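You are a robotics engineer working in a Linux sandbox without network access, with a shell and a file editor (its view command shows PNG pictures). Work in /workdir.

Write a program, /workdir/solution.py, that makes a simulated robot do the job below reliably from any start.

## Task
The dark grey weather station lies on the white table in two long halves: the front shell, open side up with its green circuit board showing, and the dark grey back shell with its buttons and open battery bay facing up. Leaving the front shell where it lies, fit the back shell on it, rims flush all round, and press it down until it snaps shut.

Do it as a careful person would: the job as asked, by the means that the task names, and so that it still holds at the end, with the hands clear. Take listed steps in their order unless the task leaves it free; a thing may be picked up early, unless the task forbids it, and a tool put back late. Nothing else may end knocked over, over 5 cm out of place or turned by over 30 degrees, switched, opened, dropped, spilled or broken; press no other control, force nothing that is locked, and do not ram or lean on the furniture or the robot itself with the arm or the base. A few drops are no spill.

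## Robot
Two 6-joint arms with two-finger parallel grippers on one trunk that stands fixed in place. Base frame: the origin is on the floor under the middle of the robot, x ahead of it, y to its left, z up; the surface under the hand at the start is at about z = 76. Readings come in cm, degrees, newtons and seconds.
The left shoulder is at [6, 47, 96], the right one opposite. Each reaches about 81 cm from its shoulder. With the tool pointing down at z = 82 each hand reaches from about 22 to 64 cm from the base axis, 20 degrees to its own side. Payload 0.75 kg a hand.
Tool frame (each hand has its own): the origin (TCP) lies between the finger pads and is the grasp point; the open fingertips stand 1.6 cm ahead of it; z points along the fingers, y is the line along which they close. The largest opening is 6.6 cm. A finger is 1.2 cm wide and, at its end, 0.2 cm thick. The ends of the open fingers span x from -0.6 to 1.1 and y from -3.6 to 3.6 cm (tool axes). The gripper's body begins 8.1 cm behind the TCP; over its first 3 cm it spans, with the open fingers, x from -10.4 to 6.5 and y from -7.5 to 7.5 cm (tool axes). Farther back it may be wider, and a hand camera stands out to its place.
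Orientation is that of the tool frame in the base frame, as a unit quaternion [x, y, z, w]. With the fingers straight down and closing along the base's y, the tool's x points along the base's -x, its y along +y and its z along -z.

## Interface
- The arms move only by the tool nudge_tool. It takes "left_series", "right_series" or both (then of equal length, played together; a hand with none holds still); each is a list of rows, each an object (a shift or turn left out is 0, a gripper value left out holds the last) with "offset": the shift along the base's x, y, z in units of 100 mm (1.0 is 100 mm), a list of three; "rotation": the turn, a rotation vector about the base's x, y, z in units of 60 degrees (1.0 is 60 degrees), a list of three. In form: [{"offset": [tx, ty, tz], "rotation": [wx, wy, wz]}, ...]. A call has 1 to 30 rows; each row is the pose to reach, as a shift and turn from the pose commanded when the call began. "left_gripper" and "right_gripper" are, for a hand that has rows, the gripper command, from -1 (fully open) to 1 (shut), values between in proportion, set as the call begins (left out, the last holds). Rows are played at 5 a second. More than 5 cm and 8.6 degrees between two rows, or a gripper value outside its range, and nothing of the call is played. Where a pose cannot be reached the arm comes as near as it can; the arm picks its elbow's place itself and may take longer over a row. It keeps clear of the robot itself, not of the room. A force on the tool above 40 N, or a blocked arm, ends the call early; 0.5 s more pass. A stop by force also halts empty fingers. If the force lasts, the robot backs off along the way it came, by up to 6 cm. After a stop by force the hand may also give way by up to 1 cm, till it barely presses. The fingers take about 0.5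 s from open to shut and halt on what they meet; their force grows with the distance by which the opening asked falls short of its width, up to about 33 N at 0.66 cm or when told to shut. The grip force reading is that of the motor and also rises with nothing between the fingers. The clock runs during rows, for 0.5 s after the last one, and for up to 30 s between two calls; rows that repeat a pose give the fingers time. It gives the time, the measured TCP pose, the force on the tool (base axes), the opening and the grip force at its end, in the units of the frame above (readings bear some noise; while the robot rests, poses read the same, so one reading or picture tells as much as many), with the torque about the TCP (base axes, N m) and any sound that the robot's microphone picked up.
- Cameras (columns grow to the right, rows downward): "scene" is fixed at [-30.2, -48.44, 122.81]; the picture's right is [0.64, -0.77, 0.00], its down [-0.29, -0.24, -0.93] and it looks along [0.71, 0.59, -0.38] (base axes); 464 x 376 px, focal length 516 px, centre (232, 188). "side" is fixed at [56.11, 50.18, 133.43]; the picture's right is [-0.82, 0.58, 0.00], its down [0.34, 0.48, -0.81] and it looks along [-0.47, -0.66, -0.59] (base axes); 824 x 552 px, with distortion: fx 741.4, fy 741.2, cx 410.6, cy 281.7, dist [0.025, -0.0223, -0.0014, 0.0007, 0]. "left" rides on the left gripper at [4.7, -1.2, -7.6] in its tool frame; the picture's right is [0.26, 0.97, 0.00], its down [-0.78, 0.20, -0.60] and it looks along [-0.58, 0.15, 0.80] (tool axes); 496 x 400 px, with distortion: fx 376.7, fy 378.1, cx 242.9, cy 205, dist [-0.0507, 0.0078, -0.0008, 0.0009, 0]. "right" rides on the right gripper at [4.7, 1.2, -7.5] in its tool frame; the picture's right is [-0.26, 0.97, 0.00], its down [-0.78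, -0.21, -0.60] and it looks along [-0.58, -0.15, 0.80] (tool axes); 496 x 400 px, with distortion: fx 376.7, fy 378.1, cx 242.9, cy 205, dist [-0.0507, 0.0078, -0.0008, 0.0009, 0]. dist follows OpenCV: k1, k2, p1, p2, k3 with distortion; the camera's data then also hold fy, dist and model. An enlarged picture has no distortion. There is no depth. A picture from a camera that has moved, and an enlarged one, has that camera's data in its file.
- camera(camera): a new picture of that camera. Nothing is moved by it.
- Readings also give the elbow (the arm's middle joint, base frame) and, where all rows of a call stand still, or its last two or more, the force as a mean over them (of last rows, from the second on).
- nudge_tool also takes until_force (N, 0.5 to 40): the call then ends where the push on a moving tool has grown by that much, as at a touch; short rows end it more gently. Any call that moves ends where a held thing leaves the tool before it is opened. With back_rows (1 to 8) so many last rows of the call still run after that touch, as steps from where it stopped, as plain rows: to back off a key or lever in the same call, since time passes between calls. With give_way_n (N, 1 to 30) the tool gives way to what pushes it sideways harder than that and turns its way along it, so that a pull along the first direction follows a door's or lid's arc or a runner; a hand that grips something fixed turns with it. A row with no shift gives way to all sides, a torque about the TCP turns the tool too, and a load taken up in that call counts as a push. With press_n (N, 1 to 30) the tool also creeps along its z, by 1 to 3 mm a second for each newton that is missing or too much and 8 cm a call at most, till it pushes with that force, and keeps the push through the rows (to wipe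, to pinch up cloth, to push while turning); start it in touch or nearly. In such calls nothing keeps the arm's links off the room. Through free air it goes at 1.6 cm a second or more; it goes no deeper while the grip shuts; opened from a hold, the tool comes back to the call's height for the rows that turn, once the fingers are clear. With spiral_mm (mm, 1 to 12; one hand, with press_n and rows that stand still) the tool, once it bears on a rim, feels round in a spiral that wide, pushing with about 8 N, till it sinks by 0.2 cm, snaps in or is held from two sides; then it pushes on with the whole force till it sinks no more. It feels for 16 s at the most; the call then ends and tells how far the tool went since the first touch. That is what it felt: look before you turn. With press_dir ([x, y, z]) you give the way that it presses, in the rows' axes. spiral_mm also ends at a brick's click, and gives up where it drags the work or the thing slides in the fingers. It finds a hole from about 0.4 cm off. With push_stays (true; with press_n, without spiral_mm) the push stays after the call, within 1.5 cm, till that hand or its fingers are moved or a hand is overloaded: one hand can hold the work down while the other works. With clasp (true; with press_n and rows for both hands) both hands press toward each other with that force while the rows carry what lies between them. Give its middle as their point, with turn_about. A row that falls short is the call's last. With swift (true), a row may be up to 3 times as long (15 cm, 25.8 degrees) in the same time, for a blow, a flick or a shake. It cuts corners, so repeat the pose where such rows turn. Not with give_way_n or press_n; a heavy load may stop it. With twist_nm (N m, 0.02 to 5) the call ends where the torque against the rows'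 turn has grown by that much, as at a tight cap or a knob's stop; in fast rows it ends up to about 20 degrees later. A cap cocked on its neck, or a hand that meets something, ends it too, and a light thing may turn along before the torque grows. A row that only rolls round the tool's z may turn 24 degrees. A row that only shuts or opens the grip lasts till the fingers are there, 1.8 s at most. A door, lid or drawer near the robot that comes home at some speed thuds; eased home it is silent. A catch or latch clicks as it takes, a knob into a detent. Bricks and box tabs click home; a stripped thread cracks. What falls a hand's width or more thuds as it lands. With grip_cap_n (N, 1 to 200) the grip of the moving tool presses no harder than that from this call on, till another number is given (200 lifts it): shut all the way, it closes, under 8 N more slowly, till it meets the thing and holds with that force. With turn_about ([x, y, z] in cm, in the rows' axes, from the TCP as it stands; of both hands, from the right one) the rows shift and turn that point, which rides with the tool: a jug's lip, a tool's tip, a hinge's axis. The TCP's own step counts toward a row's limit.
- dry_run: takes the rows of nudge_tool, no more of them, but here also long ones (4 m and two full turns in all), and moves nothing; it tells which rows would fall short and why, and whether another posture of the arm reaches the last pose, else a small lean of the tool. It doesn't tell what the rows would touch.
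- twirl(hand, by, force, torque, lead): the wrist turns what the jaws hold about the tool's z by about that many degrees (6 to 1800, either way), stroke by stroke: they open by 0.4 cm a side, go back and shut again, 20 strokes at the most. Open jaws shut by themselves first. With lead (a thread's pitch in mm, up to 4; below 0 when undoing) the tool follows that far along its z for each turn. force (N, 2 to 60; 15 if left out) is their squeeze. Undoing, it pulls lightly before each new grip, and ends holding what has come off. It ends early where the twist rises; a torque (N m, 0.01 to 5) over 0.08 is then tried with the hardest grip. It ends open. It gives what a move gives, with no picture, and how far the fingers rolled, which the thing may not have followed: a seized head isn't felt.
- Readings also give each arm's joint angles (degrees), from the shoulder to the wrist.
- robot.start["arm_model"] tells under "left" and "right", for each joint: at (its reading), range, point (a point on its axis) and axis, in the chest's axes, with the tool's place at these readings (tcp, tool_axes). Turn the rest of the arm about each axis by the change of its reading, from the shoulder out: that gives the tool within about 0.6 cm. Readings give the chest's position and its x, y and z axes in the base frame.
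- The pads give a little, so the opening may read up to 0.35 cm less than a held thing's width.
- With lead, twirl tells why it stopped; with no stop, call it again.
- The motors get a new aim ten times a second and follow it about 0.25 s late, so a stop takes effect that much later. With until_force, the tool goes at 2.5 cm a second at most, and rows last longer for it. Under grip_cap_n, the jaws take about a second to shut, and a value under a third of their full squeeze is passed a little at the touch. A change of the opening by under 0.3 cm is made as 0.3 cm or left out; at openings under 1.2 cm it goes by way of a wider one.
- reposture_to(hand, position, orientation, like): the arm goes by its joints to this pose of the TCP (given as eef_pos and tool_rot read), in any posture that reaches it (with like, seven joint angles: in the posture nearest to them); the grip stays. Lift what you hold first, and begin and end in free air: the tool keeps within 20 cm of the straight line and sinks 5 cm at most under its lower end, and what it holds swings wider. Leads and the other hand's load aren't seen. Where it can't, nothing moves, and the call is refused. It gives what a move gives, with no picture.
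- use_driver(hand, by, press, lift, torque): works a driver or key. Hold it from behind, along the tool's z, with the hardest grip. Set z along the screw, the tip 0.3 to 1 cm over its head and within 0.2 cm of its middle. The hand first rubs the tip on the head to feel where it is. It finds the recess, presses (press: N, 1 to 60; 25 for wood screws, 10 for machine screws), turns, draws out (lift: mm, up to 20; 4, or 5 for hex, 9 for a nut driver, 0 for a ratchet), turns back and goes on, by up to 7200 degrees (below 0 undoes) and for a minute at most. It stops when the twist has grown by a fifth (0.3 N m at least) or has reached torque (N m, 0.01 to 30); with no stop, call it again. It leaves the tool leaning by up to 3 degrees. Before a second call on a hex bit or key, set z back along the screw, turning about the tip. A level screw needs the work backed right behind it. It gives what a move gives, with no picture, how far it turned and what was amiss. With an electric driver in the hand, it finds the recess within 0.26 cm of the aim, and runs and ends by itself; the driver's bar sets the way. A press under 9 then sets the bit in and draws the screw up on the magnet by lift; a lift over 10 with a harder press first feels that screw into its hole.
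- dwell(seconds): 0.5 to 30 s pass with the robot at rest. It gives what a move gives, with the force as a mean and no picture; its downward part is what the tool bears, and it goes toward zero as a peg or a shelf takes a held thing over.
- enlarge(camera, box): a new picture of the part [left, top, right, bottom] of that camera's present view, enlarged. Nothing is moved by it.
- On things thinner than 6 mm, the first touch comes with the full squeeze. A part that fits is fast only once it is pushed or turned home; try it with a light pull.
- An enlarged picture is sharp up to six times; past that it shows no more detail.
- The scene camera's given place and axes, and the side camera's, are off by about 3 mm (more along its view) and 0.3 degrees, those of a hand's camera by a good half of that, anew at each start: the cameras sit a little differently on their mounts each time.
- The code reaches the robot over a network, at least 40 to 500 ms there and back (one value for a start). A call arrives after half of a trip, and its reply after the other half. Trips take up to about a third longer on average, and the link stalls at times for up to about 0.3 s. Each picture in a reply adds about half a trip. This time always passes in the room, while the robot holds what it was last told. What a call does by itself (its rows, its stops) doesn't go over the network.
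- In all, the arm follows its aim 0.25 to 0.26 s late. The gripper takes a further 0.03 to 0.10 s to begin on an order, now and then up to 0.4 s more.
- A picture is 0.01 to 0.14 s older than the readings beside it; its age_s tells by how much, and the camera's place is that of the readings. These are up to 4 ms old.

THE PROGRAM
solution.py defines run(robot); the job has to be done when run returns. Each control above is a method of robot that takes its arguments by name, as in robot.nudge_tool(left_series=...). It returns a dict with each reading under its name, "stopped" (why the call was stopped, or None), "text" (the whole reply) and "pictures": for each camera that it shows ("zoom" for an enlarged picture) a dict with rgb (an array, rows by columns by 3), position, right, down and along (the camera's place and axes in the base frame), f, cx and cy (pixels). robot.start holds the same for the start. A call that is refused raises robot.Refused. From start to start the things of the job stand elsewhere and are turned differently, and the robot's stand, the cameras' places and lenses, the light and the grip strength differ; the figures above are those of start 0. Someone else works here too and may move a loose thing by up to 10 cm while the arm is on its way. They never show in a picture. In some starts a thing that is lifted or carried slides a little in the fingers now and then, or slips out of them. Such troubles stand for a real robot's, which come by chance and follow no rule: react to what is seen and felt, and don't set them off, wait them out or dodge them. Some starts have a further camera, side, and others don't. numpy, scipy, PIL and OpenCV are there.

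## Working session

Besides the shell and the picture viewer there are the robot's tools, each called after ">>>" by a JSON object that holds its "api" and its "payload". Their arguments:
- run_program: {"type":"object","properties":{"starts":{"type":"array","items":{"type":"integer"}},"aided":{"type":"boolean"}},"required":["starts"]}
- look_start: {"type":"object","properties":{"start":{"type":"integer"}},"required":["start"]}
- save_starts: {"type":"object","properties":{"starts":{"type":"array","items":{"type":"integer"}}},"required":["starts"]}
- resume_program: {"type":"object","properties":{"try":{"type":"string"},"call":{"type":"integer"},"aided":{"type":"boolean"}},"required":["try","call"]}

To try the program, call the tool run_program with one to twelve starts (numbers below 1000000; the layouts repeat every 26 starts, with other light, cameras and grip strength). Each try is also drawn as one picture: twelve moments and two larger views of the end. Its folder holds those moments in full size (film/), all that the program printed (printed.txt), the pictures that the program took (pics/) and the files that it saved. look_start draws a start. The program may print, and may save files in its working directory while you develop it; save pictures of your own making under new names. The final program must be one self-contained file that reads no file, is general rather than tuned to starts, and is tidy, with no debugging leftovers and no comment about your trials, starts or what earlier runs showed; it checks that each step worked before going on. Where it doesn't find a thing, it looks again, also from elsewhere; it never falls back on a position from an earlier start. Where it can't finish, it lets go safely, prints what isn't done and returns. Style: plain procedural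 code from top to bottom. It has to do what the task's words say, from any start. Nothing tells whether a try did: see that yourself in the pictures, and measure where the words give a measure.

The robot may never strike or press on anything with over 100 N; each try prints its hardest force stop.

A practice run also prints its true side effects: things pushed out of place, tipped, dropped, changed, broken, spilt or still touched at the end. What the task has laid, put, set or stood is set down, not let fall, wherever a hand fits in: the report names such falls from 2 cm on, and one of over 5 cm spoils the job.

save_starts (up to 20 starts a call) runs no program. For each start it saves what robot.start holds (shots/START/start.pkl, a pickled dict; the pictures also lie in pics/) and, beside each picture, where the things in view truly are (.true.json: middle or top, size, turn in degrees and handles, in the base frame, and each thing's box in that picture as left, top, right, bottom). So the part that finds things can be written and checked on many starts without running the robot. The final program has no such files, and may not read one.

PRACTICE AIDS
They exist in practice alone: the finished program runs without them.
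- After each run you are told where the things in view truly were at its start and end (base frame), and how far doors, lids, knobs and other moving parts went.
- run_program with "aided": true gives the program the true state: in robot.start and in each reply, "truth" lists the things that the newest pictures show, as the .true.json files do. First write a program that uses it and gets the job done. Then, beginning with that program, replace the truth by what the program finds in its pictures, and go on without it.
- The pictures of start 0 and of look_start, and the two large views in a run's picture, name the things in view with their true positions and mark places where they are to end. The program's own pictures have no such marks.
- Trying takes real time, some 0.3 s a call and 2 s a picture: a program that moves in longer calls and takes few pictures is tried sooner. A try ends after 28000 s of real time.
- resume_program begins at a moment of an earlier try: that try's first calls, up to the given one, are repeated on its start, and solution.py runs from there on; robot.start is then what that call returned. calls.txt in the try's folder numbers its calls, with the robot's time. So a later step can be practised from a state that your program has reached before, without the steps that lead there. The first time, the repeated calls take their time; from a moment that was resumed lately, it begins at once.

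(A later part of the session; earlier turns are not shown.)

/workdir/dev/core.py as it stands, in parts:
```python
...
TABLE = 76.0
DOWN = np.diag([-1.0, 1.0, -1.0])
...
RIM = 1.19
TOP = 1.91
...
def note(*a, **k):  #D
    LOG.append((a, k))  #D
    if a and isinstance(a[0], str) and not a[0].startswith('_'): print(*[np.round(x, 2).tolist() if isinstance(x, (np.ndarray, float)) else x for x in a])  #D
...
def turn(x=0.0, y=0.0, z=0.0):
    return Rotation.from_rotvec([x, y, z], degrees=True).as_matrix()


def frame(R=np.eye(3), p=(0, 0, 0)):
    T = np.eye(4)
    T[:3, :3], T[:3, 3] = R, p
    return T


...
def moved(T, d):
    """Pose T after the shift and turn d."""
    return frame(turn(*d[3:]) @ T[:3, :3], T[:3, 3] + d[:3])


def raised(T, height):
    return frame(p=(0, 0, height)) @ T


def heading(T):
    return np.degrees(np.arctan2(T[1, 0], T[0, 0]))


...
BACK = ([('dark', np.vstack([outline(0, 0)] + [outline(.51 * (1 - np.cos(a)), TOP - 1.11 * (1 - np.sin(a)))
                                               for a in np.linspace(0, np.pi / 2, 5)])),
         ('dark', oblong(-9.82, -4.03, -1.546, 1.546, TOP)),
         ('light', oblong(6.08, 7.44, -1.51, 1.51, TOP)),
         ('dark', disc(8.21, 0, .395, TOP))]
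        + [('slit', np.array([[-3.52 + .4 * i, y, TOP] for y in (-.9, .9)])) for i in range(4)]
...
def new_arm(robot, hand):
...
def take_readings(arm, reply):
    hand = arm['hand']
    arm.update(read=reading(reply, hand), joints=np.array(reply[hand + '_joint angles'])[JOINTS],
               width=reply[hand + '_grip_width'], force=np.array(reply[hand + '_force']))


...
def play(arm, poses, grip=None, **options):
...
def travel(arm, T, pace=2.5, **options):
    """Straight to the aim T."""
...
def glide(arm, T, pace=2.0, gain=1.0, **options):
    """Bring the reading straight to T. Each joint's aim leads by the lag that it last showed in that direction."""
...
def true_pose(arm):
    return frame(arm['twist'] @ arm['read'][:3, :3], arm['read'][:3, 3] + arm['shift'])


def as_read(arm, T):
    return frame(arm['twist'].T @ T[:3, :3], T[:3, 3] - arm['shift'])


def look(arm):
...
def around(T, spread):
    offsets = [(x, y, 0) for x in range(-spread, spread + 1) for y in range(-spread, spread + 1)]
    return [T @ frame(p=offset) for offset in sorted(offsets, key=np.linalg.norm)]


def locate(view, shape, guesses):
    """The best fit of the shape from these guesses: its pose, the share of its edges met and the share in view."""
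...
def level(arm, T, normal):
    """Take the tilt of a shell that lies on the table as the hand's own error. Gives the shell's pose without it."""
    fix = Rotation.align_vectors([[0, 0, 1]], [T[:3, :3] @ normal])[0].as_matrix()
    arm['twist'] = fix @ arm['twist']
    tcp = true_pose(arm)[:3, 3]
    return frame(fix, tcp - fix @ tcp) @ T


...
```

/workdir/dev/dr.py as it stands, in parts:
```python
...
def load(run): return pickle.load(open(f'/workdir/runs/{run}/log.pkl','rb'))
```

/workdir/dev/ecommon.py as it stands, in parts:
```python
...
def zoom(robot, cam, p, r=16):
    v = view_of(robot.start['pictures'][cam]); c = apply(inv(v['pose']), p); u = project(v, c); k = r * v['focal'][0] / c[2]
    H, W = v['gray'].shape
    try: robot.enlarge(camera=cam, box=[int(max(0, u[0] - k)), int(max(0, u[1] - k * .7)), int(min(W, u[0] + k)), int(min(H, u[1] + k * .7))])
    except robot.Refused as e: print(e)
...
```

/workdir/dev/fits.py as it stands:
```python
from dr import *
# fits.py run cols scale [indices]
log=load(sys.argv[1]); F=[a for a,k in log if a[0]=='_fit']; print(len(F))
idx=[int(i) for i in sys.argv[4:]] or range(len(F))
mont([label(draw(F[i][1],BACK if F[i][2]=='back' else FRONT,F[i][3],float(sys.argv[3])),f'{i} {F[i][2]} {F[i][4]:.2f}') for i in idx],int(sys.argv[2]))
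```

```bash
cd /workdir; cat dev/ecommon.py; cat dev/e8.py; cat dev/e10.py; cat dev/dr.py; cat fits.py; ls runs dev
```

```text
def tru(robot, name):
    t = [t for t in robot.start['truth'] if t['name'] == f'grey station {name} shell'][0]
    return frame(turn(z=t['yaw']), [*t['centre'][:2], TABLE])
def zoom(robot, cam, p, r=16):
    v = view_of(robot.start['pictures'][cam]); c = apply(inv(v['pose']), p); u = project(v, c); k = r * v['focal'][0] / c[2]
    H, W = v['gray'].shape
    try: robot.enlarge(camera=cam, box=[int(max(0, u[0] - k)), int(max(0, u[1] - k * .7)), int(min(W, u[0] + k)), int(min(H, u[1] + k * .7))])
    except robot.Refused as e: print(e)
NB = turn(x=1.15) @ [0, 0, 1]
def run(robot):
    try: job(robot)
    finally: dump()
def swung(T, pivot, angles):
    return [T @ frame(turn(y=a), pivot - turn(y=a) @ pivot) for a in angles]
def job(robot):
    L = new_arm(robot, 'left'); Rr = new_arm(robot, 'right')
    check_mount(L, view_of(robot.start['pictures']['left']))
    back, front = tru(robot, 'back'), tru(robot, 'front'); lean = 25
    glide(Rr, front @ frame(turn(z=180) @ DOWN, [15.7, 0, 20]), pace=3)
    front, sc, sh = locate(look(Rr), FRONT, around(front, 3)); front = level(Rr, front, [0, 0, 1]); note('front', sc, sh, front[:3, 3], heading(front))
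    def goto(G, spread, tol=None, pace=1, **kw):
        nonlocal back
        for i in range(5):
            glide(L, as_read(L, back @ G), pace=pace, **kw)
            v = look(L)
            if L['width'] > 6.4: check_mount(L, v)
            back, sc, sh = locate(v, BACK, around(back, spread)); back = level(L, back, NB)
            e = gap(G, inv(back) @ true_pose(L))
            if tol is None or (np.abs(e[:3]) < tol).all(): break
        note('  at', i, sc, e)
    goto(grip_pose(10, -14, 0, 0, 11), 3, pace=2.5)
    G = grip_pose(lean, -6.8, -2.36, .35); w = 3.4
    goto(raised(G, 4.5), 1); goto(raised(G, 2.2), 1, [.3, .2, .4], grip=1 - w / 3.3); goto(G, 1, [.3, .4, .1])
    play(L, [L['aim']] * 5, grip=1)
    T, sc, sh = locate(look(L), BACK, around(back, 1)); note('shut', L['width'], sc, gap(G, inv(T) @ true_pose(L)))
    hold = inv(true_pose(L)) @ T
    glide(L, raised(L['read'], 3.2), pace=.7)
    T, sc, sh = locate(look(L), BACK, [true_pose(L) @ hold]); note('held', L['width'], sc, gap(G, inv(T) @ true_pose(L)), gap(back, T))
    hold = inv(true_pose(L)) @ T
    front, sc, sh = locate(look(Rr), FRONT, around(front, 1)); note('front', sc, sh, front[:3, 3], heading(front))
    goal = front.copy(); goal[2, 3] = back[2, 3] + 3
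    glide(L, as_read(L, goal @ inv(hold)), pace=1.5)
    rel = frame(p=(0, 0, 3))
    def see(spread=0):
        nonlocal rel
        T, sc, sh = locate(look(Rr), BACK, around(front @ rel, spread)); rel = inv(front) @ T
        note('seen', sc, gap(frame(p=(0, 0, RIM)), rel), 'ends', apply(rel, [[-11.7, 0, 0], [11.7, 0, 0]])[:, 1:] - [0, RIM])
    def step(goal, pace=1):
        nonlocal rel
        glide(L, as_read(L, true_pose(L) @ hold @ inv(rel) @ goal @ inv(hold)), pace=pace); rel = goal
        see(1)
    see(3)
    step(frame(p=(0, 0, RIM + 1.2)))
    for i in range(10):
        step(frame(p=(0, 0, RIM + .6)))
        c = apply(rel, [[-11.7, 0, 0], [11.7, 0, 0]])
        if i > 1 and np.abs(c[:, 1]).max() < .07 and abs(rel[0, 3]) < .07: break
    step(frame(p=(0, 0, RIM - .1)), pace=.15)
    zoom(robot, 'side', front[:3, 3], 14); zoom(robot, 'scene', front[:3, 3], 14)
    play(L, [L['aim']] * 5, grip=1 - w / 3.3); see()
    glide(L, raised(L['read'], 4), pace=1); see()
    glide(L, moved(L['read'], np.array([0, 15, 8, 0, 0, 0])), pace=3); see()
    zoom(robot, 'side', front[:3, 3], 14); zoom(robot, 'scene', front[:3, 3], 14)
    W = true_pose(Rr)
    P = front @ rel @ frame(turn(z=180) @ DOWN, [1, 0, TOP + 1.56])
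    glide(Rr, as_read(Rr, raised(P, 4)), pace=2.5, grip=1); glide(Rr, as_read(Rr, raised(P, .3)), pace=1)
    for f in (8, 15, 25, 30):
        r = play(Rr, [Rr['aim']] * 15, press_n=f); note('press', f, Rr['read'][:3, 3], Rr['force'], [l for l in r['text'].split('\n') if 'left_' not in l and 'right_' not in l and 'chest' not in l and 'joints allow' not in l], [k for k in r if 'left' not in k and 'right' not in k])
    zoom(robot, 'side', front[:3, 3], 14); zoom(robot, 'scene', front[:3, 3], 14)
    travel(Rr, raised(Rr['aim'], 12)); glide(Rr, as_read(Rr, W), grip=-1); see(1)
def job(robot):
    L = new_arm(robot, 'left'); Rr = new_arm(robot, 'right')
    check_mount(L, view_of(robot.start['pictures']['left']))
    back, front = tru(robot, 'back'), tru(robot, 'front'); lean = 25
    glide(Rr, front @ frame(turn(z=180) @ DOWN, [15.7, 0, 20]), pace=3)
    front, sc, sh = locate(look(Rr), FRONT, around(front, 3)); front = level(Rr, front, [0, 0, 1]); note('front', sc, sh, front[:3, 3], heading(front))
    def goto(G, spread, tol=None, pace=1, **kw):
        nonlocal back
        for i in range(5):
            glide(L, as_read(L, back @ G), pace=pace, **kw)
            v = look(L)
            if L['width'] > 6.4: check_mount(L, v)
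            back, sc, sh = locate(v, BACK, around(back, spread)); back = level(L, back, NB)
            e = gap(G, inv(back) @ true_pose(L))
            if tol is None or (np.abs(e[:3]) < tol).all(): break
    goto(grip_pose(10, -14, 0, 0, 11), 3, pace=2.5)
    G = grip_pose(lean, -6.3, 2.38, .55); w = 3.4
    goto(raised(G, 4.5), 1); goto(raised(G, 2.0), 1, [.3, .3, .4], grip=1 - w / 3.3); goto(G, 1, [.3, .4, .15])
    play(L, [L['aim']] * 5, grip=1)
    hold = inv(true_pose(L)) @ back
    glide(L, raised(L['read'], 3.8), pace=.7)
    T, sc, sh = locate(look(L), BACK, swung(true_pose(L) @ hold, np.array([-6, 0, .8]), (0, 2, 4, 6, 8))); note('held', L['width'], sc, gap(G, inv(T) @ true_pose(L)))
    hold = inv(true_pose(L)) @ T
    goal = front.copy(); goal[2, 3] = back[2, 3]
    rel = frame(turn(y=-2), (-15, 0, 4.2))
    glide(L, as_read(L, goal @ rel @ inv(hold)), pace=1.5)
    def see(spread=0, tag=None):
        nonlocal rel
        v = look(Rr)
        T, sc, sh = locate(v, BACK, around(front @ rel, spread)); rel = inv(front) @ T
        note(tag or '_seen', sc, gap(frame(p=(0, 0, RIM)), rel))
        return v, T
    def step(goal, pace=1, tag=None):
        nonlocal rel
        glide(L, as_read(L, true_pose(L) @ hold @ inv(rel) @ goal @ inv(hold)), pace=pace); rel = goal
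        return see(1, tag)
    v, T = see(3, 'arrive')
    for dx, dy, da in ((0, 0, 0), (0, .12, 0), (0, -.22, 0), (.15, 0, 0), (-.3, 0, 0), (0, 0, .8), (0, .35, 0), (0, 0, 0)):
        hide(v, BACK[:1], inv(v['pose']) @ T, 6); old = front
        front, sc, sh = locate(v, FRONT, around(front, 1)); note('front', sc, sh, gap(np.eye(4), inv(old) @ front)); rel = inv(front) @ T
        step(frame(p=(0, 0, RIM + 2))); aim = frame(turn(z=da), (dx, dy, RIM + .6))
        for i in range(14):
            step(aim); c = apply(rel, [[-11.7, 0, 0], [11.7, 0, 0]]) - apply(aim, [[-11.7, 0, 0], [11.7, 0, 0]])
            if np.abs(c[:, :2]).max() < .07 and np.abs(c[:, 2]).max() < .2: break
        note('TRY', dx, dy, da, i, gap(frame(p=(0, 0, RIM)), rel))
        step(raised(aim, -.75), pace=.15, tag=' down')
        step(raised(frame(turn(z=heading(rel)), [*rel[:2, 3], RIM]), -.3), pace=.15, tag=' more')
        play(L, [L['aim']] * 4, grip=1 - 2.3 / 3.3); see(0, ' open')
        zoom(robot, 'side', front[:3, 3], 14)
        play(L, [L['aim']] * 4, grip=1)
        hold = inv(true_pose(L)) @ locate(look(L), BACK, [true_pose(L) @ hold])[0]
        step(raised(rel, 2.2), pace=.5); v, T = step(frame(p=(-15, 0, 3.6)), pace=1.5)
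import sys,pickle; sys.path.insert(0,'/workdir/dev')
from core import *
np.set_printoptions(precision=2,suppress=True,linewidth=200)
def draw(v,shape,T,sc=1.5,g=.6,im=None):
    if im is None:
        im=(255*(v['rgb'][:,:,::-1]/255.)**g).astype(np.uint8); im[v['hidden']>0,0]=160
        im=cv2.resize(im,None,fx=sc,fy=sc,interpolation=cv2.INTER_CUBIC)
    if shape is None: return im
    sp,n,c,sh=edge_points(v,shape,T)
    if len(sp)==0: return im
    u=project(v,apply(T,sp)); e,w=find_edges(v,u,n,c,2); r=((e-u)*n).sum(1)
    for uu,ww,rr in zip(u,w,r):
        cv2.circle(im,tuple(np.round(((uu+.5)*sc-.5)*8).astype(int)),7,(0,255,0) if ww>.2 and abs(rr)<1 else (0,0,255),-1,cv2.LINE_AA,3)
    return im
def mont(ims,cols,out='/workdir/v1.png'):
    H=max(i.shape[0] for i in ims);W=max(i.shape[1] for i in ims)
    ims=[np.pad(i,((0,H-i.shape[0]),(0,W-i.shape[1]),(0,0))) for i in ims]
    while len(ims)%cols: ims.append(ims[0]*0)
    cv2.imwrite(out,np.vstack([np.hstack(ims[i:i+cols]) for i in range(0,len(ims),cols)]))
def label(im,t):
    cv2.putText(im,t,(5,15),0,0.5,(0,0,255),1,cv2.LINE_AA); return im
def load(run): return pickle.load(open(f'/workdir/runs/{run}/log.pkl','rb'))
dev:
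ba.py
base.py
core.py
dr.py
e1.py
e10.py
e2.py
e3.py
e4.py
e5.py
e6.py
e7.py
e8.py
e9.py
ecommon.py
fing.py
fits.py
fitz.py
kin.py
q.pkl
rect.py
resp.pkl
show.py
t1.py
t10.py
t11.py
t12.py
t2.py
t3.py
t4.py
t5.py
t6.py
t7.py
t8.py
t9.py
vis0.py

runs:
003_start0
004_start11
004_start12
004_start16
004_start20
004_start3
004_start5
004_start6
004_start9
005_start4
006_start4
007_start4
008_start4
009_start4
010_start4
011_start4
012_start4
013_start0
013_start4
013_start9
014_start9cat: fits.py: No such file or directory
```

```bash
cd /workdir; cat dev/fits.py dev/fitz.py; cat runs/014_start9/printed.txt | cut -c1-200 | head -80; ls runs/014_start9/pics | tail -30; cat shots/0/*.true.json | head -60
```

```text
from dr import *
# fits.py run cols scale [indices]
log=load(sys.argv[1]); F=[a for a,k in log if a[0]=='_fit']; print(len(F))
idx=[int(i) for i in sys.argv[4:]] or range(len(F))
mont([label(draw(F[i][1],BACK if F[i][2]=='back' else FRONT,F[i][3],float(sys.argv[3])),f'{i} {F[i][2]} {F[i][4]:.2f}') for i in idx],int(sys.argv[2]))
from dr import *
# fitz.py run cols scale indices : cropped around the shape
log=load(sys.argv[1]); F=[a for a,k in log if a[0]=='_fit']; sc=float(sys.argv[3]); ims=[]
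for i in map(int,sys.argv[4:]):
    a=F[i]; sh=BACK if a[2]=='back' else FRONT; im=draw(a[1],sh,a[3],sc)
    u=project(a[1],apply(a[3],sh[0][1]))*sc; lo=np.maximum(u.min(0)-30,0).astype(int); hi=(u.max(0)+30).astype(int)
    ims.append(label(im[lo[1]:hi[1],lo[0]:hi[0]].copy(),f'{i} {a[2]} {a[4]:.2f}'))
mont(ims,int(sys.argv[2]))
front 0.81 1.0 [35.78, -12.17, 75.98] -90.8
held 1.64 0.92 [-0.12, 0.01, -0.07, -0.17, -0.04, 0.6]
arrive 0.76 [-16.0, 0.78, 2.88, -0.91, -1.91, 0.17]
front 0.84 0.79 [-0.01, -0.01, -0.01, -0.06, 0.08, -0.01]
TRY 0 0 0 13 [0.15, -0.12, 0.84, -0.46, -1.6, 0.23]
 down 0.7 [-0.67, 0.08, -0.24, 0.27, 0.67, 0.46]
 more 0.7 [-0.7, 0.12, -0.26, 0.38, 0.66, 0.38]
 open 0.64 [0.17, -0.08, 0.76, -2.56, -1.77, -0.12]
front 0.85 0.75 [-0.73, -0.53, -0.02, -0.16, -0.14, -0.03]
TRY 0 0.12 0 1 [0.04, 0.1, 0.66, -0.4, -0.48, -0.09]
 down 0.77 [0.11, 0.28, 0.58, 0.61, -0.81, -0.18]
 more 0.78 [0.27, 0.34, 0.58, 0.53, -0.79, -0.17]
 open 0.77 [0.28, 0.37, 0.57, 0.77, -0.86, -0.28]
front 0.84 0.8 [0.51, 0.74, 0.03, -0.12, 0.07, 0.15]
TRY 0 -0.22 0 13 [0.15, -0.13, 0.78, -0.12, -0.2, -0.07]
 down 0.86 [0.12, 0.02, 0.16, -0.29, -0.19, 0.34]
 more 0.84 [0.13, 0.02, 0.17, -0.49, -0.22, 0.33]
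 open 0.85 [0.11, -0.03, 0.17, 0.31, -1.01, 1.23]
front 0.83 0.79 [1.15, -0.03, -0.01, 0.12, -0.05, 0.09]
TRY 0.15 0 0 0 [0.11, -0.01, 0.68, -0.25, 0.1, 0.08]
 down 0.83 [0.19, 0.01, 0.06, 0.19, 0.03, 0.29]
 more 0.83 [0.28, 0.07, 0.05, 0.01, 0.09, 0.34]
 open 0.83 [0.32, -0.05, 0.03, 0.05, 0.18, 1.03]
front 0.82 0.76 [0.27, 0.21, 0.0, -0.55, -0.09, 0.52]
TRY -0.3 0 0 13 [-0.31, -0.12, 0.49, -0.21, -0.01, 0.06]
 down 0.85 [-0.18, -0.06, 0.16, -0.19, -0.1, -0.05]
 more 0.81 [0.2, 0.22, 0.23, 0.56, -0.86, -0.05]
 open 0.85 [0.21, 0.27, 0.05, 0.7, 0.3, 0.3]
front 0.83 0.76 [0.04, 0.09, 0.01, 0.22, -0.02, 0.15]
TRY 0 0 0.8 13 [-0.21, 0.04, 0.17, -0.42, 0.4, 0.96]
 down 0.79 [0.0, 0.1, 0.13, -0.18, 0.1, 0.75]
 more 0.78 [0.15, 0.16, 0.09, -0.15, 0.15, 0.83]
 open 0.79 [0.29, -0.02, 0.12, -0.25, 0.06, 1.93]
front 0.81 0.74 [0.15, -0.1, 0.02, -0.09, 0.02, 4.17]
TRY 0 0.35 0 12 [-0.04, 0.36, 0.53, -0.14, 0.24, -0.02]
 down 0.87 [-0.04, 0.22, 0.13, -0.42, 0.16, -0.06]
 more 0.78 [0.09, 0.35, 0.07, 0.24, 0.02, -0.22]
 open 0.85 [0.07, 0.31, -0.02, 0.35, 0.43, 0.55]
front 0.82 0.74 [0.1, 0.33, -0.0, 0.18, 0.03, 1.6]
Traceback (most recent call last):
  File "solution.py", line 366, in run
    try: job(robot)
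         ~~~^^^^^^^
  File "solution.py", line 412, in job
    step(aim); c = apply(rel, [[-11.7, 0, 0], [11.7, 0, 0]]) - apply(aim, [[-11.7, 0, 0], [11.7, 0, 0]])
    ~~~~^^^^^
  File "solution.py", line 404, in step
    glide(L, as_read(L, true_pose(L) @ hold @ inv(rel) @ goal @ inv(hold)), pace=pace); rel = goal
    ~~~~~^^^^^^^^^^^^^^^^^^^^^^^^^^^^^^^^^^^^^^^^^^^^^^^^^^^^^^^^^^^^^^^^^^^^^^^^^^^^^
  File "solution.py", line 282, in glide
    way = np.sign(after - before) * (np.abs(after - before) > 0.06 / count)
                  ~~~~~~^~~~~~~~
TypeError: unsupported operand type(s) for -: 'NoneType' and 'float'
295_left.json
295_left.png
297_right.json
297_right.png
299_right.json
299_right.png
301_right.json
301_right.png
303_right.json
303_right.png
306_right.json
306_right.png
308_right.json
308_right.png
310_right.json
310_right.png
312_right.json
312_right.png
314_right.json
314_right.png
316_right.json
316_right.png
318_right.json
318_right.png
320_right.json
320_right.png
322_right.json
322_right.png
325_right.json
325_right.pngcat: 'shots/0/*.true.json': No such file or directory
```

View /workdir/start0/pics/000_side.png

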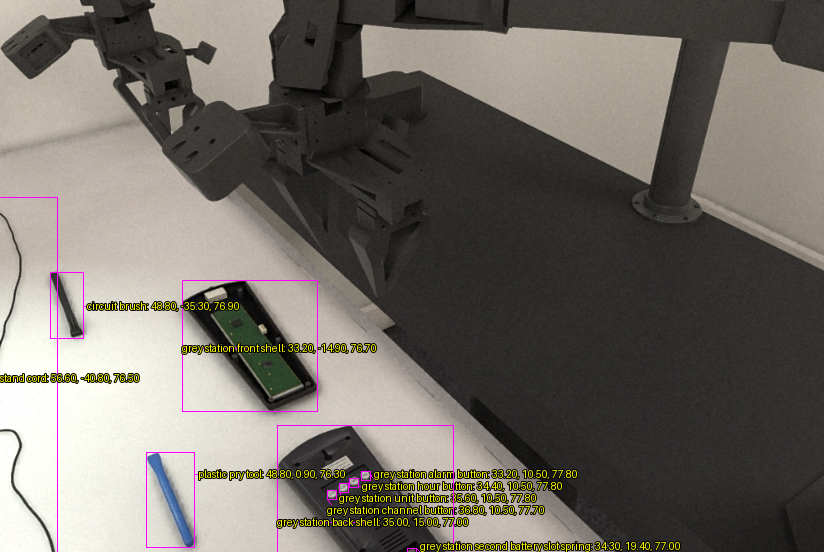

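```bash
cd /workdir; grep -n enlarge runs/014_start9/calls.txt | cut -c1-120; sed -n 1,6p runs/014_start9/calls.txt | cut -c1-200; cat > /tmp/a.py <<'E'
import sys; sys.path.insert(0,'/workdir/dev')
from dr import *
log=load('014_start9')
P=[a for a,k in log if a[0]=='_play']
print(P[-1][4]['text'][:2500])
print([k for k in P[-1][4]])
E
python /tmp/a.py; ls shots/9 shots/9/pics; python -c "
import json;print(json.dumps(json.load(open('/workdir/shots/9/pics/000_scene.true.json')))[:900])"
```

```text
54:54 58.2 s enlarge
73:73 79.0 s enlarge
116:116 119.5 s enlarge
133:133 138.8 s enlarge
176:176 179.2 s enlarge
219:219 218.6 s enlarge
260:260 257.4 s enlarge
1 3.6 s nudge_tool
2 3.6 s camera
3 8.3 s nudge_tool
4 8.4 s camera
5 11.8 s nudge_tool
6 11.9 s camera
t: 286.4
left_eef_pos: [37.79, -7.28, 79.61]
left_tool_rot: [0.646, 0.753, 0.06, 0.108]
left_force: [-12.8, 25.0, 6.1]
left_ft_torque: [-0.65, 0.29, -0.02]
left_grip_width: 1.64
left_gripper_force: 33.5
left_joint angles: [63.1, 66.8, 0.0, 29.6, -11.4, 74.9, -16.0]
left_elbow: [19.52, 20.3, 102.3]
right_eef_pos: [35.57, -28.48, 96.64]
right_tool_rot: [0.708, -0.706, -0.014, 0.003]
right_force: [0.3, -0.3, -0.2]
right_ft_torque: [0.02, 0.04, -0.01]
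right_grip_width: 6.6
right_gripper_force: 0.1
right_joint angles: [31.2, 1.2, 0.0, 106.7, 1.5, 72.8, -59.3]
right_elbow: [11.59, -43.62, 125.89]
left joints allow a turn about the tool's z of: [150.0, -190.0]
chest position: [-0.02, -0.0, 95.99]
chest axes: [[1.0, 0.0, 0.0001], [0.0, 1.0, 0.0], [-0.0001, 0.0, 1.0]]
['stopped', 'text', 't', 'left_eef_pos', 'left_tool_rot', 'left_force', 'left_ft_torque', 'left_grip_width', 'left_gripper_force', 'left_joint angles', 'left_elbow', 'right_eef_pos', 'right_tool_rot', 'right_force', 'right_ft_torque', 'right_grip_width', 'right_gripper_force', 'right_joint angles', 'right_elbow', "left joints allow a turn about the tool's z of", 'chest position', 'chest axes', 'truth']
shots/9:
pics
start.pkl

shots/9/pics:
000_left.json
000_left.png
000_left.true.json
000_right.json
000_right.png
000_right.true.json
000_scene.json
000_scene.png
000_scene.true.json
000_side.json
000_side.png
000_side.true.json
{"time_s": 0.0, "things": [{"name": "grey station front shell", "centre": [35.6, -12.8, 76.7], "size": [23.5, 8.5, 1.4], "yaw": -90.0, "tilt": 0, "foot_top_z": [76.0, 77.4], "box": [279, 264, 428, 338]}, {"name": "grey station first battery slot spring", "centre": [35.8, 29.3, 77.0], "moves": "slides", "axis": [0.0, 1.0, 0.0], "now": -0.0, "shut_open": [0.0, 0.2]}, {"name": "cross-head screwdriver", "centre": [53.0, 19.5, 76.9], "size": [16.5, 1.8, 1.8], "yaw": -70.0, "tilt": 0, "foot_top_z": [76.0, 77.8], "box": [250, 207, 320, 224]}, {"name": "grey station second battery slot spring", "centre": [34.3, 24.4, 77.0], "moves": "slides", "axis": [0.0, -1.0, 0.0], "now": -0.0, "shut_open": [0.0, 0.2]}, {"name": "grey station back shell", "centre": [35.0, 20.0, 77.0], "size": [23.5, 8.5, 1.9], "yaw": -90.0, "tilt": 1, "foot_top_z": [76.0, 78.1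], "box": [172, 213, 267, 260]}, {"name": "grey st
```

```bash
cd /workdir; cat > dev/e11.py <<'E'
def job(robot):
    class F: pass
    f = F(); f.start = pickle.load(open('/workdir/shots/9/start.pkl', 'rb'))
    L = new_arm(f, 'left'); Rr = new_arm(f, 'right'); L['robot'] = Rr['robot'] = robot
    r = robot.dwell(seconds=.5)
    for a in (L, Rr): take_readings(a, r); a['aim'] = a['read'].copy()
    travel(L, raised(L['aim'], 5), pace=1); travel(L, moved(L['aim'], np.array([0, 18, 8, 0, 0, 0])))
    guess = frame(turn(z=-90), [36, -13, TABLE + RIM])
    v = look(Rr); T, sc, sh = locate(v, BACK, around(guess, 2)); T = level(Rr, T, [0, 0, 1]); note('back', sc, T[:3, 3], heading(T))
    robot.enlarge(camera='right', box=[100, 0, 400, 330]); zoom(robot, 'side', T[:3, 3], 14)
    W = true_pose(Rr)
    P = T @ frame(turn(z=180) @ DOWN, [1.9, 0, TOP + 1.56])
    glide(Rr, as_read(Rr, raised(P, 4)), pace=2.5, grip=1); glide(Rr, as_read(Rr, raised(P, .3)), pace=1)
    for f in (8, 15, 22, 26):
        r = play(Rr, [Rr['aim']] * 15, press_n=f); note('press', f, Rr['read'][:3, 3], Rr['force'], [l for l in r['text'].split('\n') if 'left' not in l and 'right_' not in l and 'chest' not in l and 'joints allow' not in l], [k for k in r if 'left' not in k and 'right' not in k and 'chest' not in k][3:])
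    travel(Rr, raised(Rr['aim'], 8)); glide(Rr, as_read(Rr, W), grip=-1)
    v = look(Rr); T, sc, sh = locate(v, BACK, around(T, 1)); note('back', sc, T[:3, 3], heading(T))
    robot.enlarge(camera='right', box=[100, 0, 400, 330]); zoom(robot, 'side', T[:3, 3], 14)
E
cat dev/core.py dev/ecommon.py dev/e11.py > solution.py
```

```text
(no output)
```

>>> {"api": "resume_program", "payload": {"try": "014_start9", "call": 133, "aided": true}}

```text
start 9: the program crashed; ended at 144 s after 5 calls; force stops 0; side effects: none; picture: runs/015_start9/film.png
truly, at the start (base frame, cm): grey station front shell middle [35.6, -12.8, 76.7], turned -90.0 degrees; grey station first battery slot spring middle [35.8, 29.3, 77.0], slid to -0.0 (shut 0.0, open 0.2); cross-head screwdriver middle [53.0, 19.5, 76.9], turned -70.0 degrees; grey station second battery slot spring middle [34.3, 24.4, 77.0], slid to -0.0 (shut 0.0, open 0.2); grey station back shell middle [35.0, 20.0, 77.0], turned -90.0 degrees; grey station channel button middle [36.8, 15.5, 77.7], slid to -0.0 (shut 0.0, open 0.1); grey station unit button middle [35.6, 15.5, 77.8], slid to -0.0 (shut 0.0, open 0.1); grey station hour button middle [34.4, 15.5, 77.8], slid to -0.0 (shut 0.0, open 0.1); grey station alarm button middle [33.2, 15.5, 77.8], slid to -0.0 (shut 0.0, open 0.1); sensor channel switch middle [62.4, 32.4, 78.9], slid to 0.0 (shut 0.0, open 1.6); circuit brush middle [48.8, -30.3, 76.9], turned 86.0 degrees; plastic pry tool middle [48.8, 5.9, 76.3], turned -94.0 degrees; sensor send button middle [65.2, 29.1, 78.7], slid to -0.0 (shut 0.0, open 0.1); outdoor sensor middle [63.5, 33.5, 77.3], turned -82.0 degrees; sensor cover middle [63.0, 37.1, 78.6], turned -82.0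 degrees; tester button middle [50.4, 48.4, 78.4], slid to -0.0 (shut 0.0, open 0.1)
truly, at the end (base frame, cm): grey station front shell middle [35.7, -14.0, 76.7], turned -88.0 degrees; plastic pry tool middle [48.8, 5.9, 76.3], turned -94.0 degrees; grey station first battery slot spring middle [36.1, -4.6, 78.2], slid to -0.0 (shut 0.0, open 0.2); grey station talk button middle [36.0, -25.8, 76.7], slid to -0.0 (shut 0.0, open 0.1); grey station hour button middle [35.2, -18.5, 79.0], slid to -0.0 (shut 0.0, open 0.1); grey station unit button middle [36.4, -18.4, 79.0], slid to -0.0 (shut 0.0, open 0.1); grey station alarm button middle [34.0, -18.5, 79.0], slid to -0.0 (shut 0.0, open 0.1); grey station channel button middle [37.6, -18.4, 79.0], slid to -0.0 (shut 0.0, open 0.1); cross-head screwdriver middle [53.0, 19.5, 76.9], turned -70.0 degrees; grey station back shell middle [35.7, -14.0, 78.3], turned -88.0 degrees; grey station second battery slot spring middle [34.7, -9.5, 78.2], slid to -0.0 (shut 0.0, open 0.2); circuit brush middle [48.8, -30.3, 76.9], turned 86.0 degrees; stand cord middle [56.6, -35.8, 76.5]; weather station stand middle [67.8, 12.4, 78.9], turned -134.0 degrees; sensor channel switch middle [62.4, 32.4, 78.9], slid to 0.0 (shut 0.0, open 1.6); sensor send button middle [65.2, 29.1, 78.7], slid to -0.0 (shut 0.0, open 0.1)
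truly, parts that move: grey station first battery slot spring slides from 0 (shut) to 2 (open) mm: -0 at the start, -0 to -0 on the way, -0 at the end; grey station second battery slot spring slides from 0 (shut) to 2 (open) mm: -0 at the start, -0 to -0 on the way, -0 at the end; grey station channel button slides from 0 (shut) to 1 (open) mm: -0 at the start, -0 to -0 on the way, -0 at the end; grey station unit button slides from 0 (shut) to 1 (open) mm: -0 at the start, -0 to -0 on the way, -0 at the end; grey station hour button slides from 0 (shut) to 1 (open) mm: -0 at the start, -0 to -0 on the way, -0 at the end; grey station alarm button slides from 0 (shut) to 1 (open) mm: -0 at the start, -0 to -0 on the way, -0 at the end; sensor channel switch slides from 0 (shut) to 16 (open) mm: 0 at the start, 0 to 0 on the way, 0 at the end; sensor send button slides from 0 (shut) to 1 (open) mm: -0 at the start, -0 to -0 on the way, -0 at the end
back 0.89 [35.83, -13.37, 77.17] -89.22
Traceback (most recent call last):
  File "solution.py", line 366, in run
    try: job(robot)
         ~~~^^^^^^^
  File "solution.py", line 379, in job
    robot.enlarge(camera='right', box=[100, 0, 400, 330]); zoom(robot, 'side', T[:3, 3], 14)
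                                                           ~~~~^^^^^^^^^^^^^^^^^^^^^^^^^^^^^
  File "solution.py", line 360, in zoom
    v = view_of(robot.start['pictures'][cam]); c = apply(inv(v['pose']), p); u = project(v, c); k = r * v['focal'][0] / c[2]
                ~~~~~~~~~~~~~~~~~~~~~~~^^^^^
KeyError: 'side'
```

```bash
cd /workdir; sed -i "s/zoom(robot, 'side'/zoom(f0, 'side'/g; s/    r = robot.dwell(seconds=.5)/    f0 = f; f0.enlarge = robot.enlarge; f0.Refused = robot.Refused; r = robot.dwell(seconds=.5)/" dev/e11.py; cat dev/core.py dev/ecommon.py dev/e11.py > solution.py
```

```text
(no output)
```

>>> {"api": "resume_program", "payload": {"try": "014_start9", "call": 133, "aided": true}}

```text
start 9: the program ran to its end; ended at 168 s after 17 calls; force stops 0; side effects: none; picture: runs/016_start9/film.png
truly, at the start (base frame, cm): grey station front shell middle [35.6, -12.8, 76.7], turned -90.0 degrees; grey station first battery slot spring middle [35.8, 29.3, 77.0], slid to -0.0 (shut 0.0, open 0.2); cross-head screwdriver middle [53.0, 19.5, 76.9], turned -70.0 degrees; grey station second battery slot spring middle [34.3, 24.4, 77.0], slid to -0.0 (shut 0.0, open 0.2); grey station back shell middle [35.0, 20.0, 77.0], turned -90.0 degrees; grey station channel button middle [36.8, 15.5, 77.7], slid to -0.0 (shut 0.0, open 0.1); grey station unit button middle [35.6, 15.5, 77.8], slid to -0.0 (shut 0.0, open 0.1); grey station hour button middle [34.4, 15.5, 77.8], slid to -0.0 (shut 0.0, open 0.1); grey station alarm button middle [33.2, 15.5, 77.8], slid to -0.0 (shut 0.0, open 0.1); sensor channel switch middle [62.4, 32.4, 78.9], slid to 0.0 (shut 0.0, open 1.6); circuit brush middle [48.8, -30.3, 76.9], turned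 86.0 degrees; plastic pry tool middle [48.8, 5.9, 76.3], turned -94.0 degrees; sensor send button middle [65.2, 29.1, 78.7], slid to -0.0 (shut 0.0, open 0.1); outdoor sensor middle [63.5, 33.5, 77.3], turned -82.0 degrees; sensor cover middle [63.0, 37.1, 78.6], turned -82.0 degrees; tester button middle [50.4, 48.4, 78.4], slid to -0.0 (shut 0.0, open 0.1)
truly, at the end (base frame, cm): grey station front shell middle [35.3, -14.1, 76.7], turned -88.0 degrees; grey station talk button middle [35.7, -25.9, 76.7], slid to -0.0 (shut 0.0, open 0.1); grey station unit button middle [36.1, -18.5, 78.9], slid to -0.0 (shut 0.0, open 0.1); grey station hour button middle [34.9, -18.6, 78.9], slid to -0.0 (shut 0.0, open 0.1); grey station channel button middle [37.3, -18.5, 78.9], slid to -0.0 (shut 0.0, open 0.1); plastic pry tool middle [48.8, 5.9, 76.3], turned -94.0 degrees; grey station alarm button middle [33.7, -18.6, 78.9], slid to -0.0 (shut 0.0, open 0.1); grey station first battery slot spring middle [35.7, -4.7, 78.1], slid to -0.0 (shut 0.0, open 0.2); grey station back shell middle [35.3, -14.1, 78.2], turned -88.0 degrees; circuit brush middle [48.8, -30.3, 76.9], turned 86.0 degrees; cross-head screwdriver middle [53.0, 19.5, 76.9], turned -70.0 degrees; grey station second battery slot spring middle [34.4, -9.6, 78.1], slid to -0.0 (shut 0.0, open 0.2); stand cord middle [56.6, -35.8, 76.5]; weather station stand middle [67.8, 12.4, 78.9], turned -134.0 degrees; sensor send button middle [65.2, 29.1, 78.7], slid to -0.0 (shut 0.0, open 0.1); screw tray middle [67.0, -33.5, 76.8], turned -95.0 degrees
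truly, parts that move: grey station first battery slot spring slides from 0 (shut) to 2 (open) mm: -0 at the start, -0 to -0 on the way, -0 at the end; grey station second battery slot spring slides from 0 (shut) to 2 (open) mm: -0 at the start, -0 to -0 on the way, -0 at the end; grey station channel button slides from 0 (shut) to 1 (open) mm: -0 at the start, -0 to -0 on the way, -0 at the end; grey station unit button slides from 0 (shut) to 1 (open) mm: -0 at the start, -0 to -0 on the way, -0 at the end; grey station hour button slides from 0 (shut) to 1 (open) mm: -0 at the start, -0 to -0 on the way, -0 at the end; grey station alarm button slides from 0 (shut) to 1 (open) mm: -0 at the start, -0 to -0 on the way, -0 at the end; sensor channel switch slides from 0 (shut) to 16 (open) mm: 0 at the start, 0 to 0 on the way, 0 at the end; sensor send button slides from 0 (shut) to 1 (open) mm: -0 at the start, -0 to -0 on the way, -0 at the end
back 0.88 [35.81, -13.34, 77.15] -89.07
press 8 [35.71, -14.85, 80.95] [-2.6, -3.6, 12.2] ['t: 152.7'] ['truth', 'pictures']
press 15 [35.76, -14.8, 80.93] [-0.7, -3.1, 18.8] ['t: 156.3'] ['truth', 'pictures']
press 22 [35.93, -14.58, 80.82] [-5.8, -8.0, 27.0] ['t: 159.8', 'heard: snap'] ['heard', 'truth', 'pictures']
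press 26 [36.07, -14.45, 80.81] [-5.6, -8.8, 32.5] ['t: 163.4'] ['truth', 'pictures']
back 0.88 [35.55, -13.5, 77.04] -89.51
```

```bash
cd /workdir; cat > /tmp/a.py <<'E'
import sys; sys.path.insert(0,'/workdir/dev')
from dr import *
log=load('014_start9')
last=None
for a,k in log:
    if a[0]=='_play' and 'truth' in a[4]: last=a[4]
    if a[0] in ('TRY',' down',' more',' open'):
        t={x['name']:x for x in last['truth']}
        f=t.get('grey station front shell'); b=t.get('grey station back shell')
        print(a[0],a[-1], '|', f and (f['centre'],f['yaw'],f['tilt']), b and (b['centre'],b['yaw'],b['tilt'],b['foot_top_z']), last['left_force'])
E
python /tmp/a.py; ls runs/016_start9/pics | grep png
```

```text
TRY [ 0.15 -0.12  0.84 -0.46 -1.6   0.23] | ([35.1, -12.3, 76.7], -89.0, 0) ([35.6, -12.3, 78.3], -89.0, 2, [77.2, 79.4]) [-12.5, 19.4, 3.6]
 down [-0.67  0.08 -0.24  0.27  0.67  0.46] | ([35.1, -12.3, 76.7], -89.0, 0) ([35.6, -12.4, 78.2], -89.0, 0, [77.2, 79.1]) [-11.3, 21.9, 6.8]
 more [-0.7   0.12 -0.26  0.38  0.66  0.38] | ([35.1, -12.3, 76.7], -89.0, 0) ([35.7, -12.3, 78.2], -89.0, 0, [77.2, 79.1]) [6.2, -12.8, -4.5]
 open [ 0.17 -0.08  0.76 -2.56 -1.77 -0.12] | ([35.1, -12.3, 76.7], -89.0, 0) ([35.7, -12.3, 78.1], -89.0, 0, [77.2, 79.1]) [3.0, -6.7, -4.4]
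TRY [ 0.04  0.1   0.66 -0.4  -0.48 -0.09] | ([35.5, -12.3, 76.7], -90.0, 0) ([35.1, -11.7, 78.3], -90.0, 3, [77.1, 79.5]) [-16.5, 22.4, 2.3]
 down [ 0.11  0.28  0.58  0.61 -0.81 -0.18] | ([35.7, -12.3, 76.7], -90.0, 0) ([35.3, -11.8, 78.3], -90.0, 2, [77.2, 79.3]) [7.3, -11.0, 11.8]
 more [ 0.27  0.34  0.58  0.53 -0.79 -0.17] | ([35.8, -12.5, 76.7], -90.0, 0) ([35.4, -11.9, 78.3], -90.0, 2, [77.2, 79.3]) [-12.8, 21.6, 11.0]
 open [ 0.28  0.37  0.57  0.77 -0.86 -0.28] | ([35.8, -12.5, 76.7], -90.0, 0) ([35.4, -11.9, 78.3], -90.0, 2, [77.2, 79.3]) [-11.8, 22.5, 8.5]
TRY [ 0.15 -0.13  0.78 -0.12 -0.2  -0.07] | ([35.6, -13.7, 76.7], -89.0, 0) ([35.7, -12.7, 79.0], -90.0, 0, [77.9, 80.0]) [-17.1, 26.6, 1.0]
 down [ 0.12  0.02  0.16 -0.29 -0.19  0.34] | ([35.6, -13.7, 76.7], -89.0, 0) ([35.8, -12.7, 78.4], -89.0, 1, [77.3, 79.4]) [10.9, -20.0, 8.4]
 more [ 0.13  0.02  0.17 -0.49 -0.22  0.33] | ([35.6, -13.7, 76.7], -89.0, 0) ([35.8, -12.7, 78.4], -89.0, 1, [77.3, 79.4]) [11.7, -19.0, 10.6]
 open [ 0.11 -0.03  0.17  0.31 -1.01  1.23] | ([35.6, -13.7, 76.7], -89.0, 0) ([35.7, -12.7, 78.4], -88.0, 1, [77.2, 79.6]) [1.3, -1.1, 7.6]
TRY [ 0.11 -0.01  0.68 -0.25  0.1   0.08] | ([35.8, -13.7, 76.7], -89.0, 0) ([35.8, -13.8, 78.9], -89.0, 0, [77.9, 79.9]) [-15.2, 27.8, 1.3]
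 down [0.19 0.01 0.06 0.19 0.03 0.29] | ([35.7, -13.9, 76.7], -89.0, 0) ([35.8, -13.9, 78.3], -89.0, 0, [77.3, 79.3]) [-6.2, 11.9, 4.8]
 more [0.28 0.07 0.05 0.01 0.09 0.34] | ([35.8, -14.0, 76.7], -89.0, 0) ([35.8, -14.0, 78.3], -89.0, 0, [77.3, 79.3]) [-1.8, 1.0, 9.5]
 open [ 0.32 -0.05  0.03  0.05  0.18  1.03] | ([35.7, -14.1, 76.7], -88.0, 0) ([35.7, -14.1, 78.3], -88.0, 0, [77.3, 79.2]) [-5.8, 10.6, 7.3]
TRY [-0.31 -0.12  0.49 -0.21 -0.01  0.06] | ([35.9, -13.7, 76.7], -89.0, 0) ([35.9, -13.7, 78.7], -89.0, 1, [77.6, 79.8]) [-12.9, 21.3, 1.8]
 down [-0.18 -0.06  0.16 -0.19 -0.1  -0.05] | ([35.9, -13.9, 76.7], -89.0, 0) ([36.0, -13.9, 78.4], -89.0, 1, [77.3, 79.4]) [-15.9, 26.6, 3.2]
 more [ 0.2   0.22  0.23  0.56 -0.86 -0.05] | ([36.3, -14.2, 76.7], -88.0, 0) ([36.2, -14.2, 78.4], -89.0, 1, [77.2, 79.7]) [6.3, -8.9, 5.3]
 open [0.21 0.27 0.05 0.7  0.3  0.3 ] | ([36.2, -14.2, 76.7], -88.0, 0) ([36.3, -14.3, 78.3], -89.0, 0, [77.3, 79.2]) [6.7, -10.4, 4.0]
TRY [-0.21  0.04  0.17 -0.42  0.4   0.96] | ([36.2, -13.9, 76.7], -86.0, 0) ([36.2, -13.9, 78.4], -88.0, 1, [77.4, 79.4]) [-5.7, 10.1, 3.4]
 down [ 0.    0.1   0.13 -0.18  0.1   0.75] | ([36.2, -14.1, 76.7], -86.0, 0) ([36.2, -14.1, 78.4], -88.0, 1, [77.3, 79.4]) [12.3, -18.6, 10.8]
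 more [ 0.15  0.16  0.09 -0.15  0.15  0.83] | ([36.2, -14.2, 76.7], -86.0, 0) ([36.3, -14.3, 78.3], -88.0, 1, [77.3, 79.4]) [12.9, -18.4, 13.4]
 open [ 0.29 -0.02  0.12 -0.25  0.06  1.93] | ([36.1, -14.4, 76.7], -85.0, 0) ([36.1, -14.4, 78.4], -87.0, 1, [77.3, 79.4]) [13.7, -18.9, 11.2]
TRY [-0.04  0.36  0.53 -0.14  0.24 -0.02] | ([36.0, -14.2, 76.7], -85.0, 0) ([36.3, -14.4, 79.0], -85.0, 2, [77.8, 80.2]) [-15.5, 27.6, 1.7]
 down [-0.04  0.22  0.13 -0.42  0.16 -0.06] | ([36.1, -14.3, 76.7], -85.0, 0) ([36.2, -14.3, 78.5], -85.0, 2, [77.3, 79.7]) [5.4, -8.1, -4.5]
 more [ 0.09  0.35  0.07  0.24  0.02 -0.22] | ([36.3, -14.4, 76.7], -83.0, 0) ([36.3, -14.4, 78.4], -85.0, 1, [77.3, 79.5]) [18.9, -30.1, -0.9]
 open [ 0.07  0.31 -0.02  0.35  0.43  0.55] | ([36.3, -14.4, 76.7], -83.0, 0) ([36.3, -14.4, 78.3], -84.0, 0, [77.3, 79.4]) [16.8, -27.5, -2.7]
157_zoom.png
161_right.png
162_zoom.png
163_zoom.png
175_right.png
176_zoom.png
177_zoom.png
```

```bash
cd /workdir; cat dev/show.py; python dev/show.py v1.png 2 1.0 0.55 runs/016_start9/pics/162_zoom.png runs/016_start9/pics/163_zoom.png runs/016_start9/pics/176_zoom.png runs/016_start9/pics/177_zoom.png; cat runs/016_start9/pics/162_zoom.json
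```

```text
import sys,pickle,numpy as np,cv2
# usage: show.py out cols scale gamma files...
out,cols,sc,g=sys.argv[1],int(sys.argv[2]),float(sys.argv[3]),float(sys.argv[4])
ims=[]
for f in sys.argv[5:]:
    if f.endswith('.pkl'):
        d=pickle.load(open(f,'rb')); im=list(d['pictures'].values())[0]['rgb'][:,:,::-1]
    else: im=cv2.imread(f)
    im=(255*(im/255.)**g).astype(np.uint8)
    im=cv2.resize(im,None,fx=sc,fy=sc,interpolation=cv2.INTER_CUBIC if sc>1 else cv2.INTER_AREA)
    cv2.putText(im,'/'.join(f.split('/')[-2:])[-34:],(5,15),0,0.5,(0,0,255),1); ims.append(im)
H=max(i.shape[0] for i in ims);W=max(i.shape[1] for i in ims)
ims=[np.pad(i,((0,H-i.shape[0]),(0,W-i.shape[1]),(0,0))) for i in ims]
while len(ims)%cols: ims.append(ims[0]*0)
cv2.imwrite(out,np.vstack([np.hstack(ims[i:i+cols]) for i in range(0,len(ims),cols)]))
{"position": [34.58, -33.31, 104.21], "right": [-0.9666, 0.2549, 0.0273], "down": [0.2194, 0.7673, 0.6027], "along": [0.1327, 0.5885, -0.7975], "f": 443.4, "cx": 239.6, "cy": 245.4, "age_s": 0.031}
```

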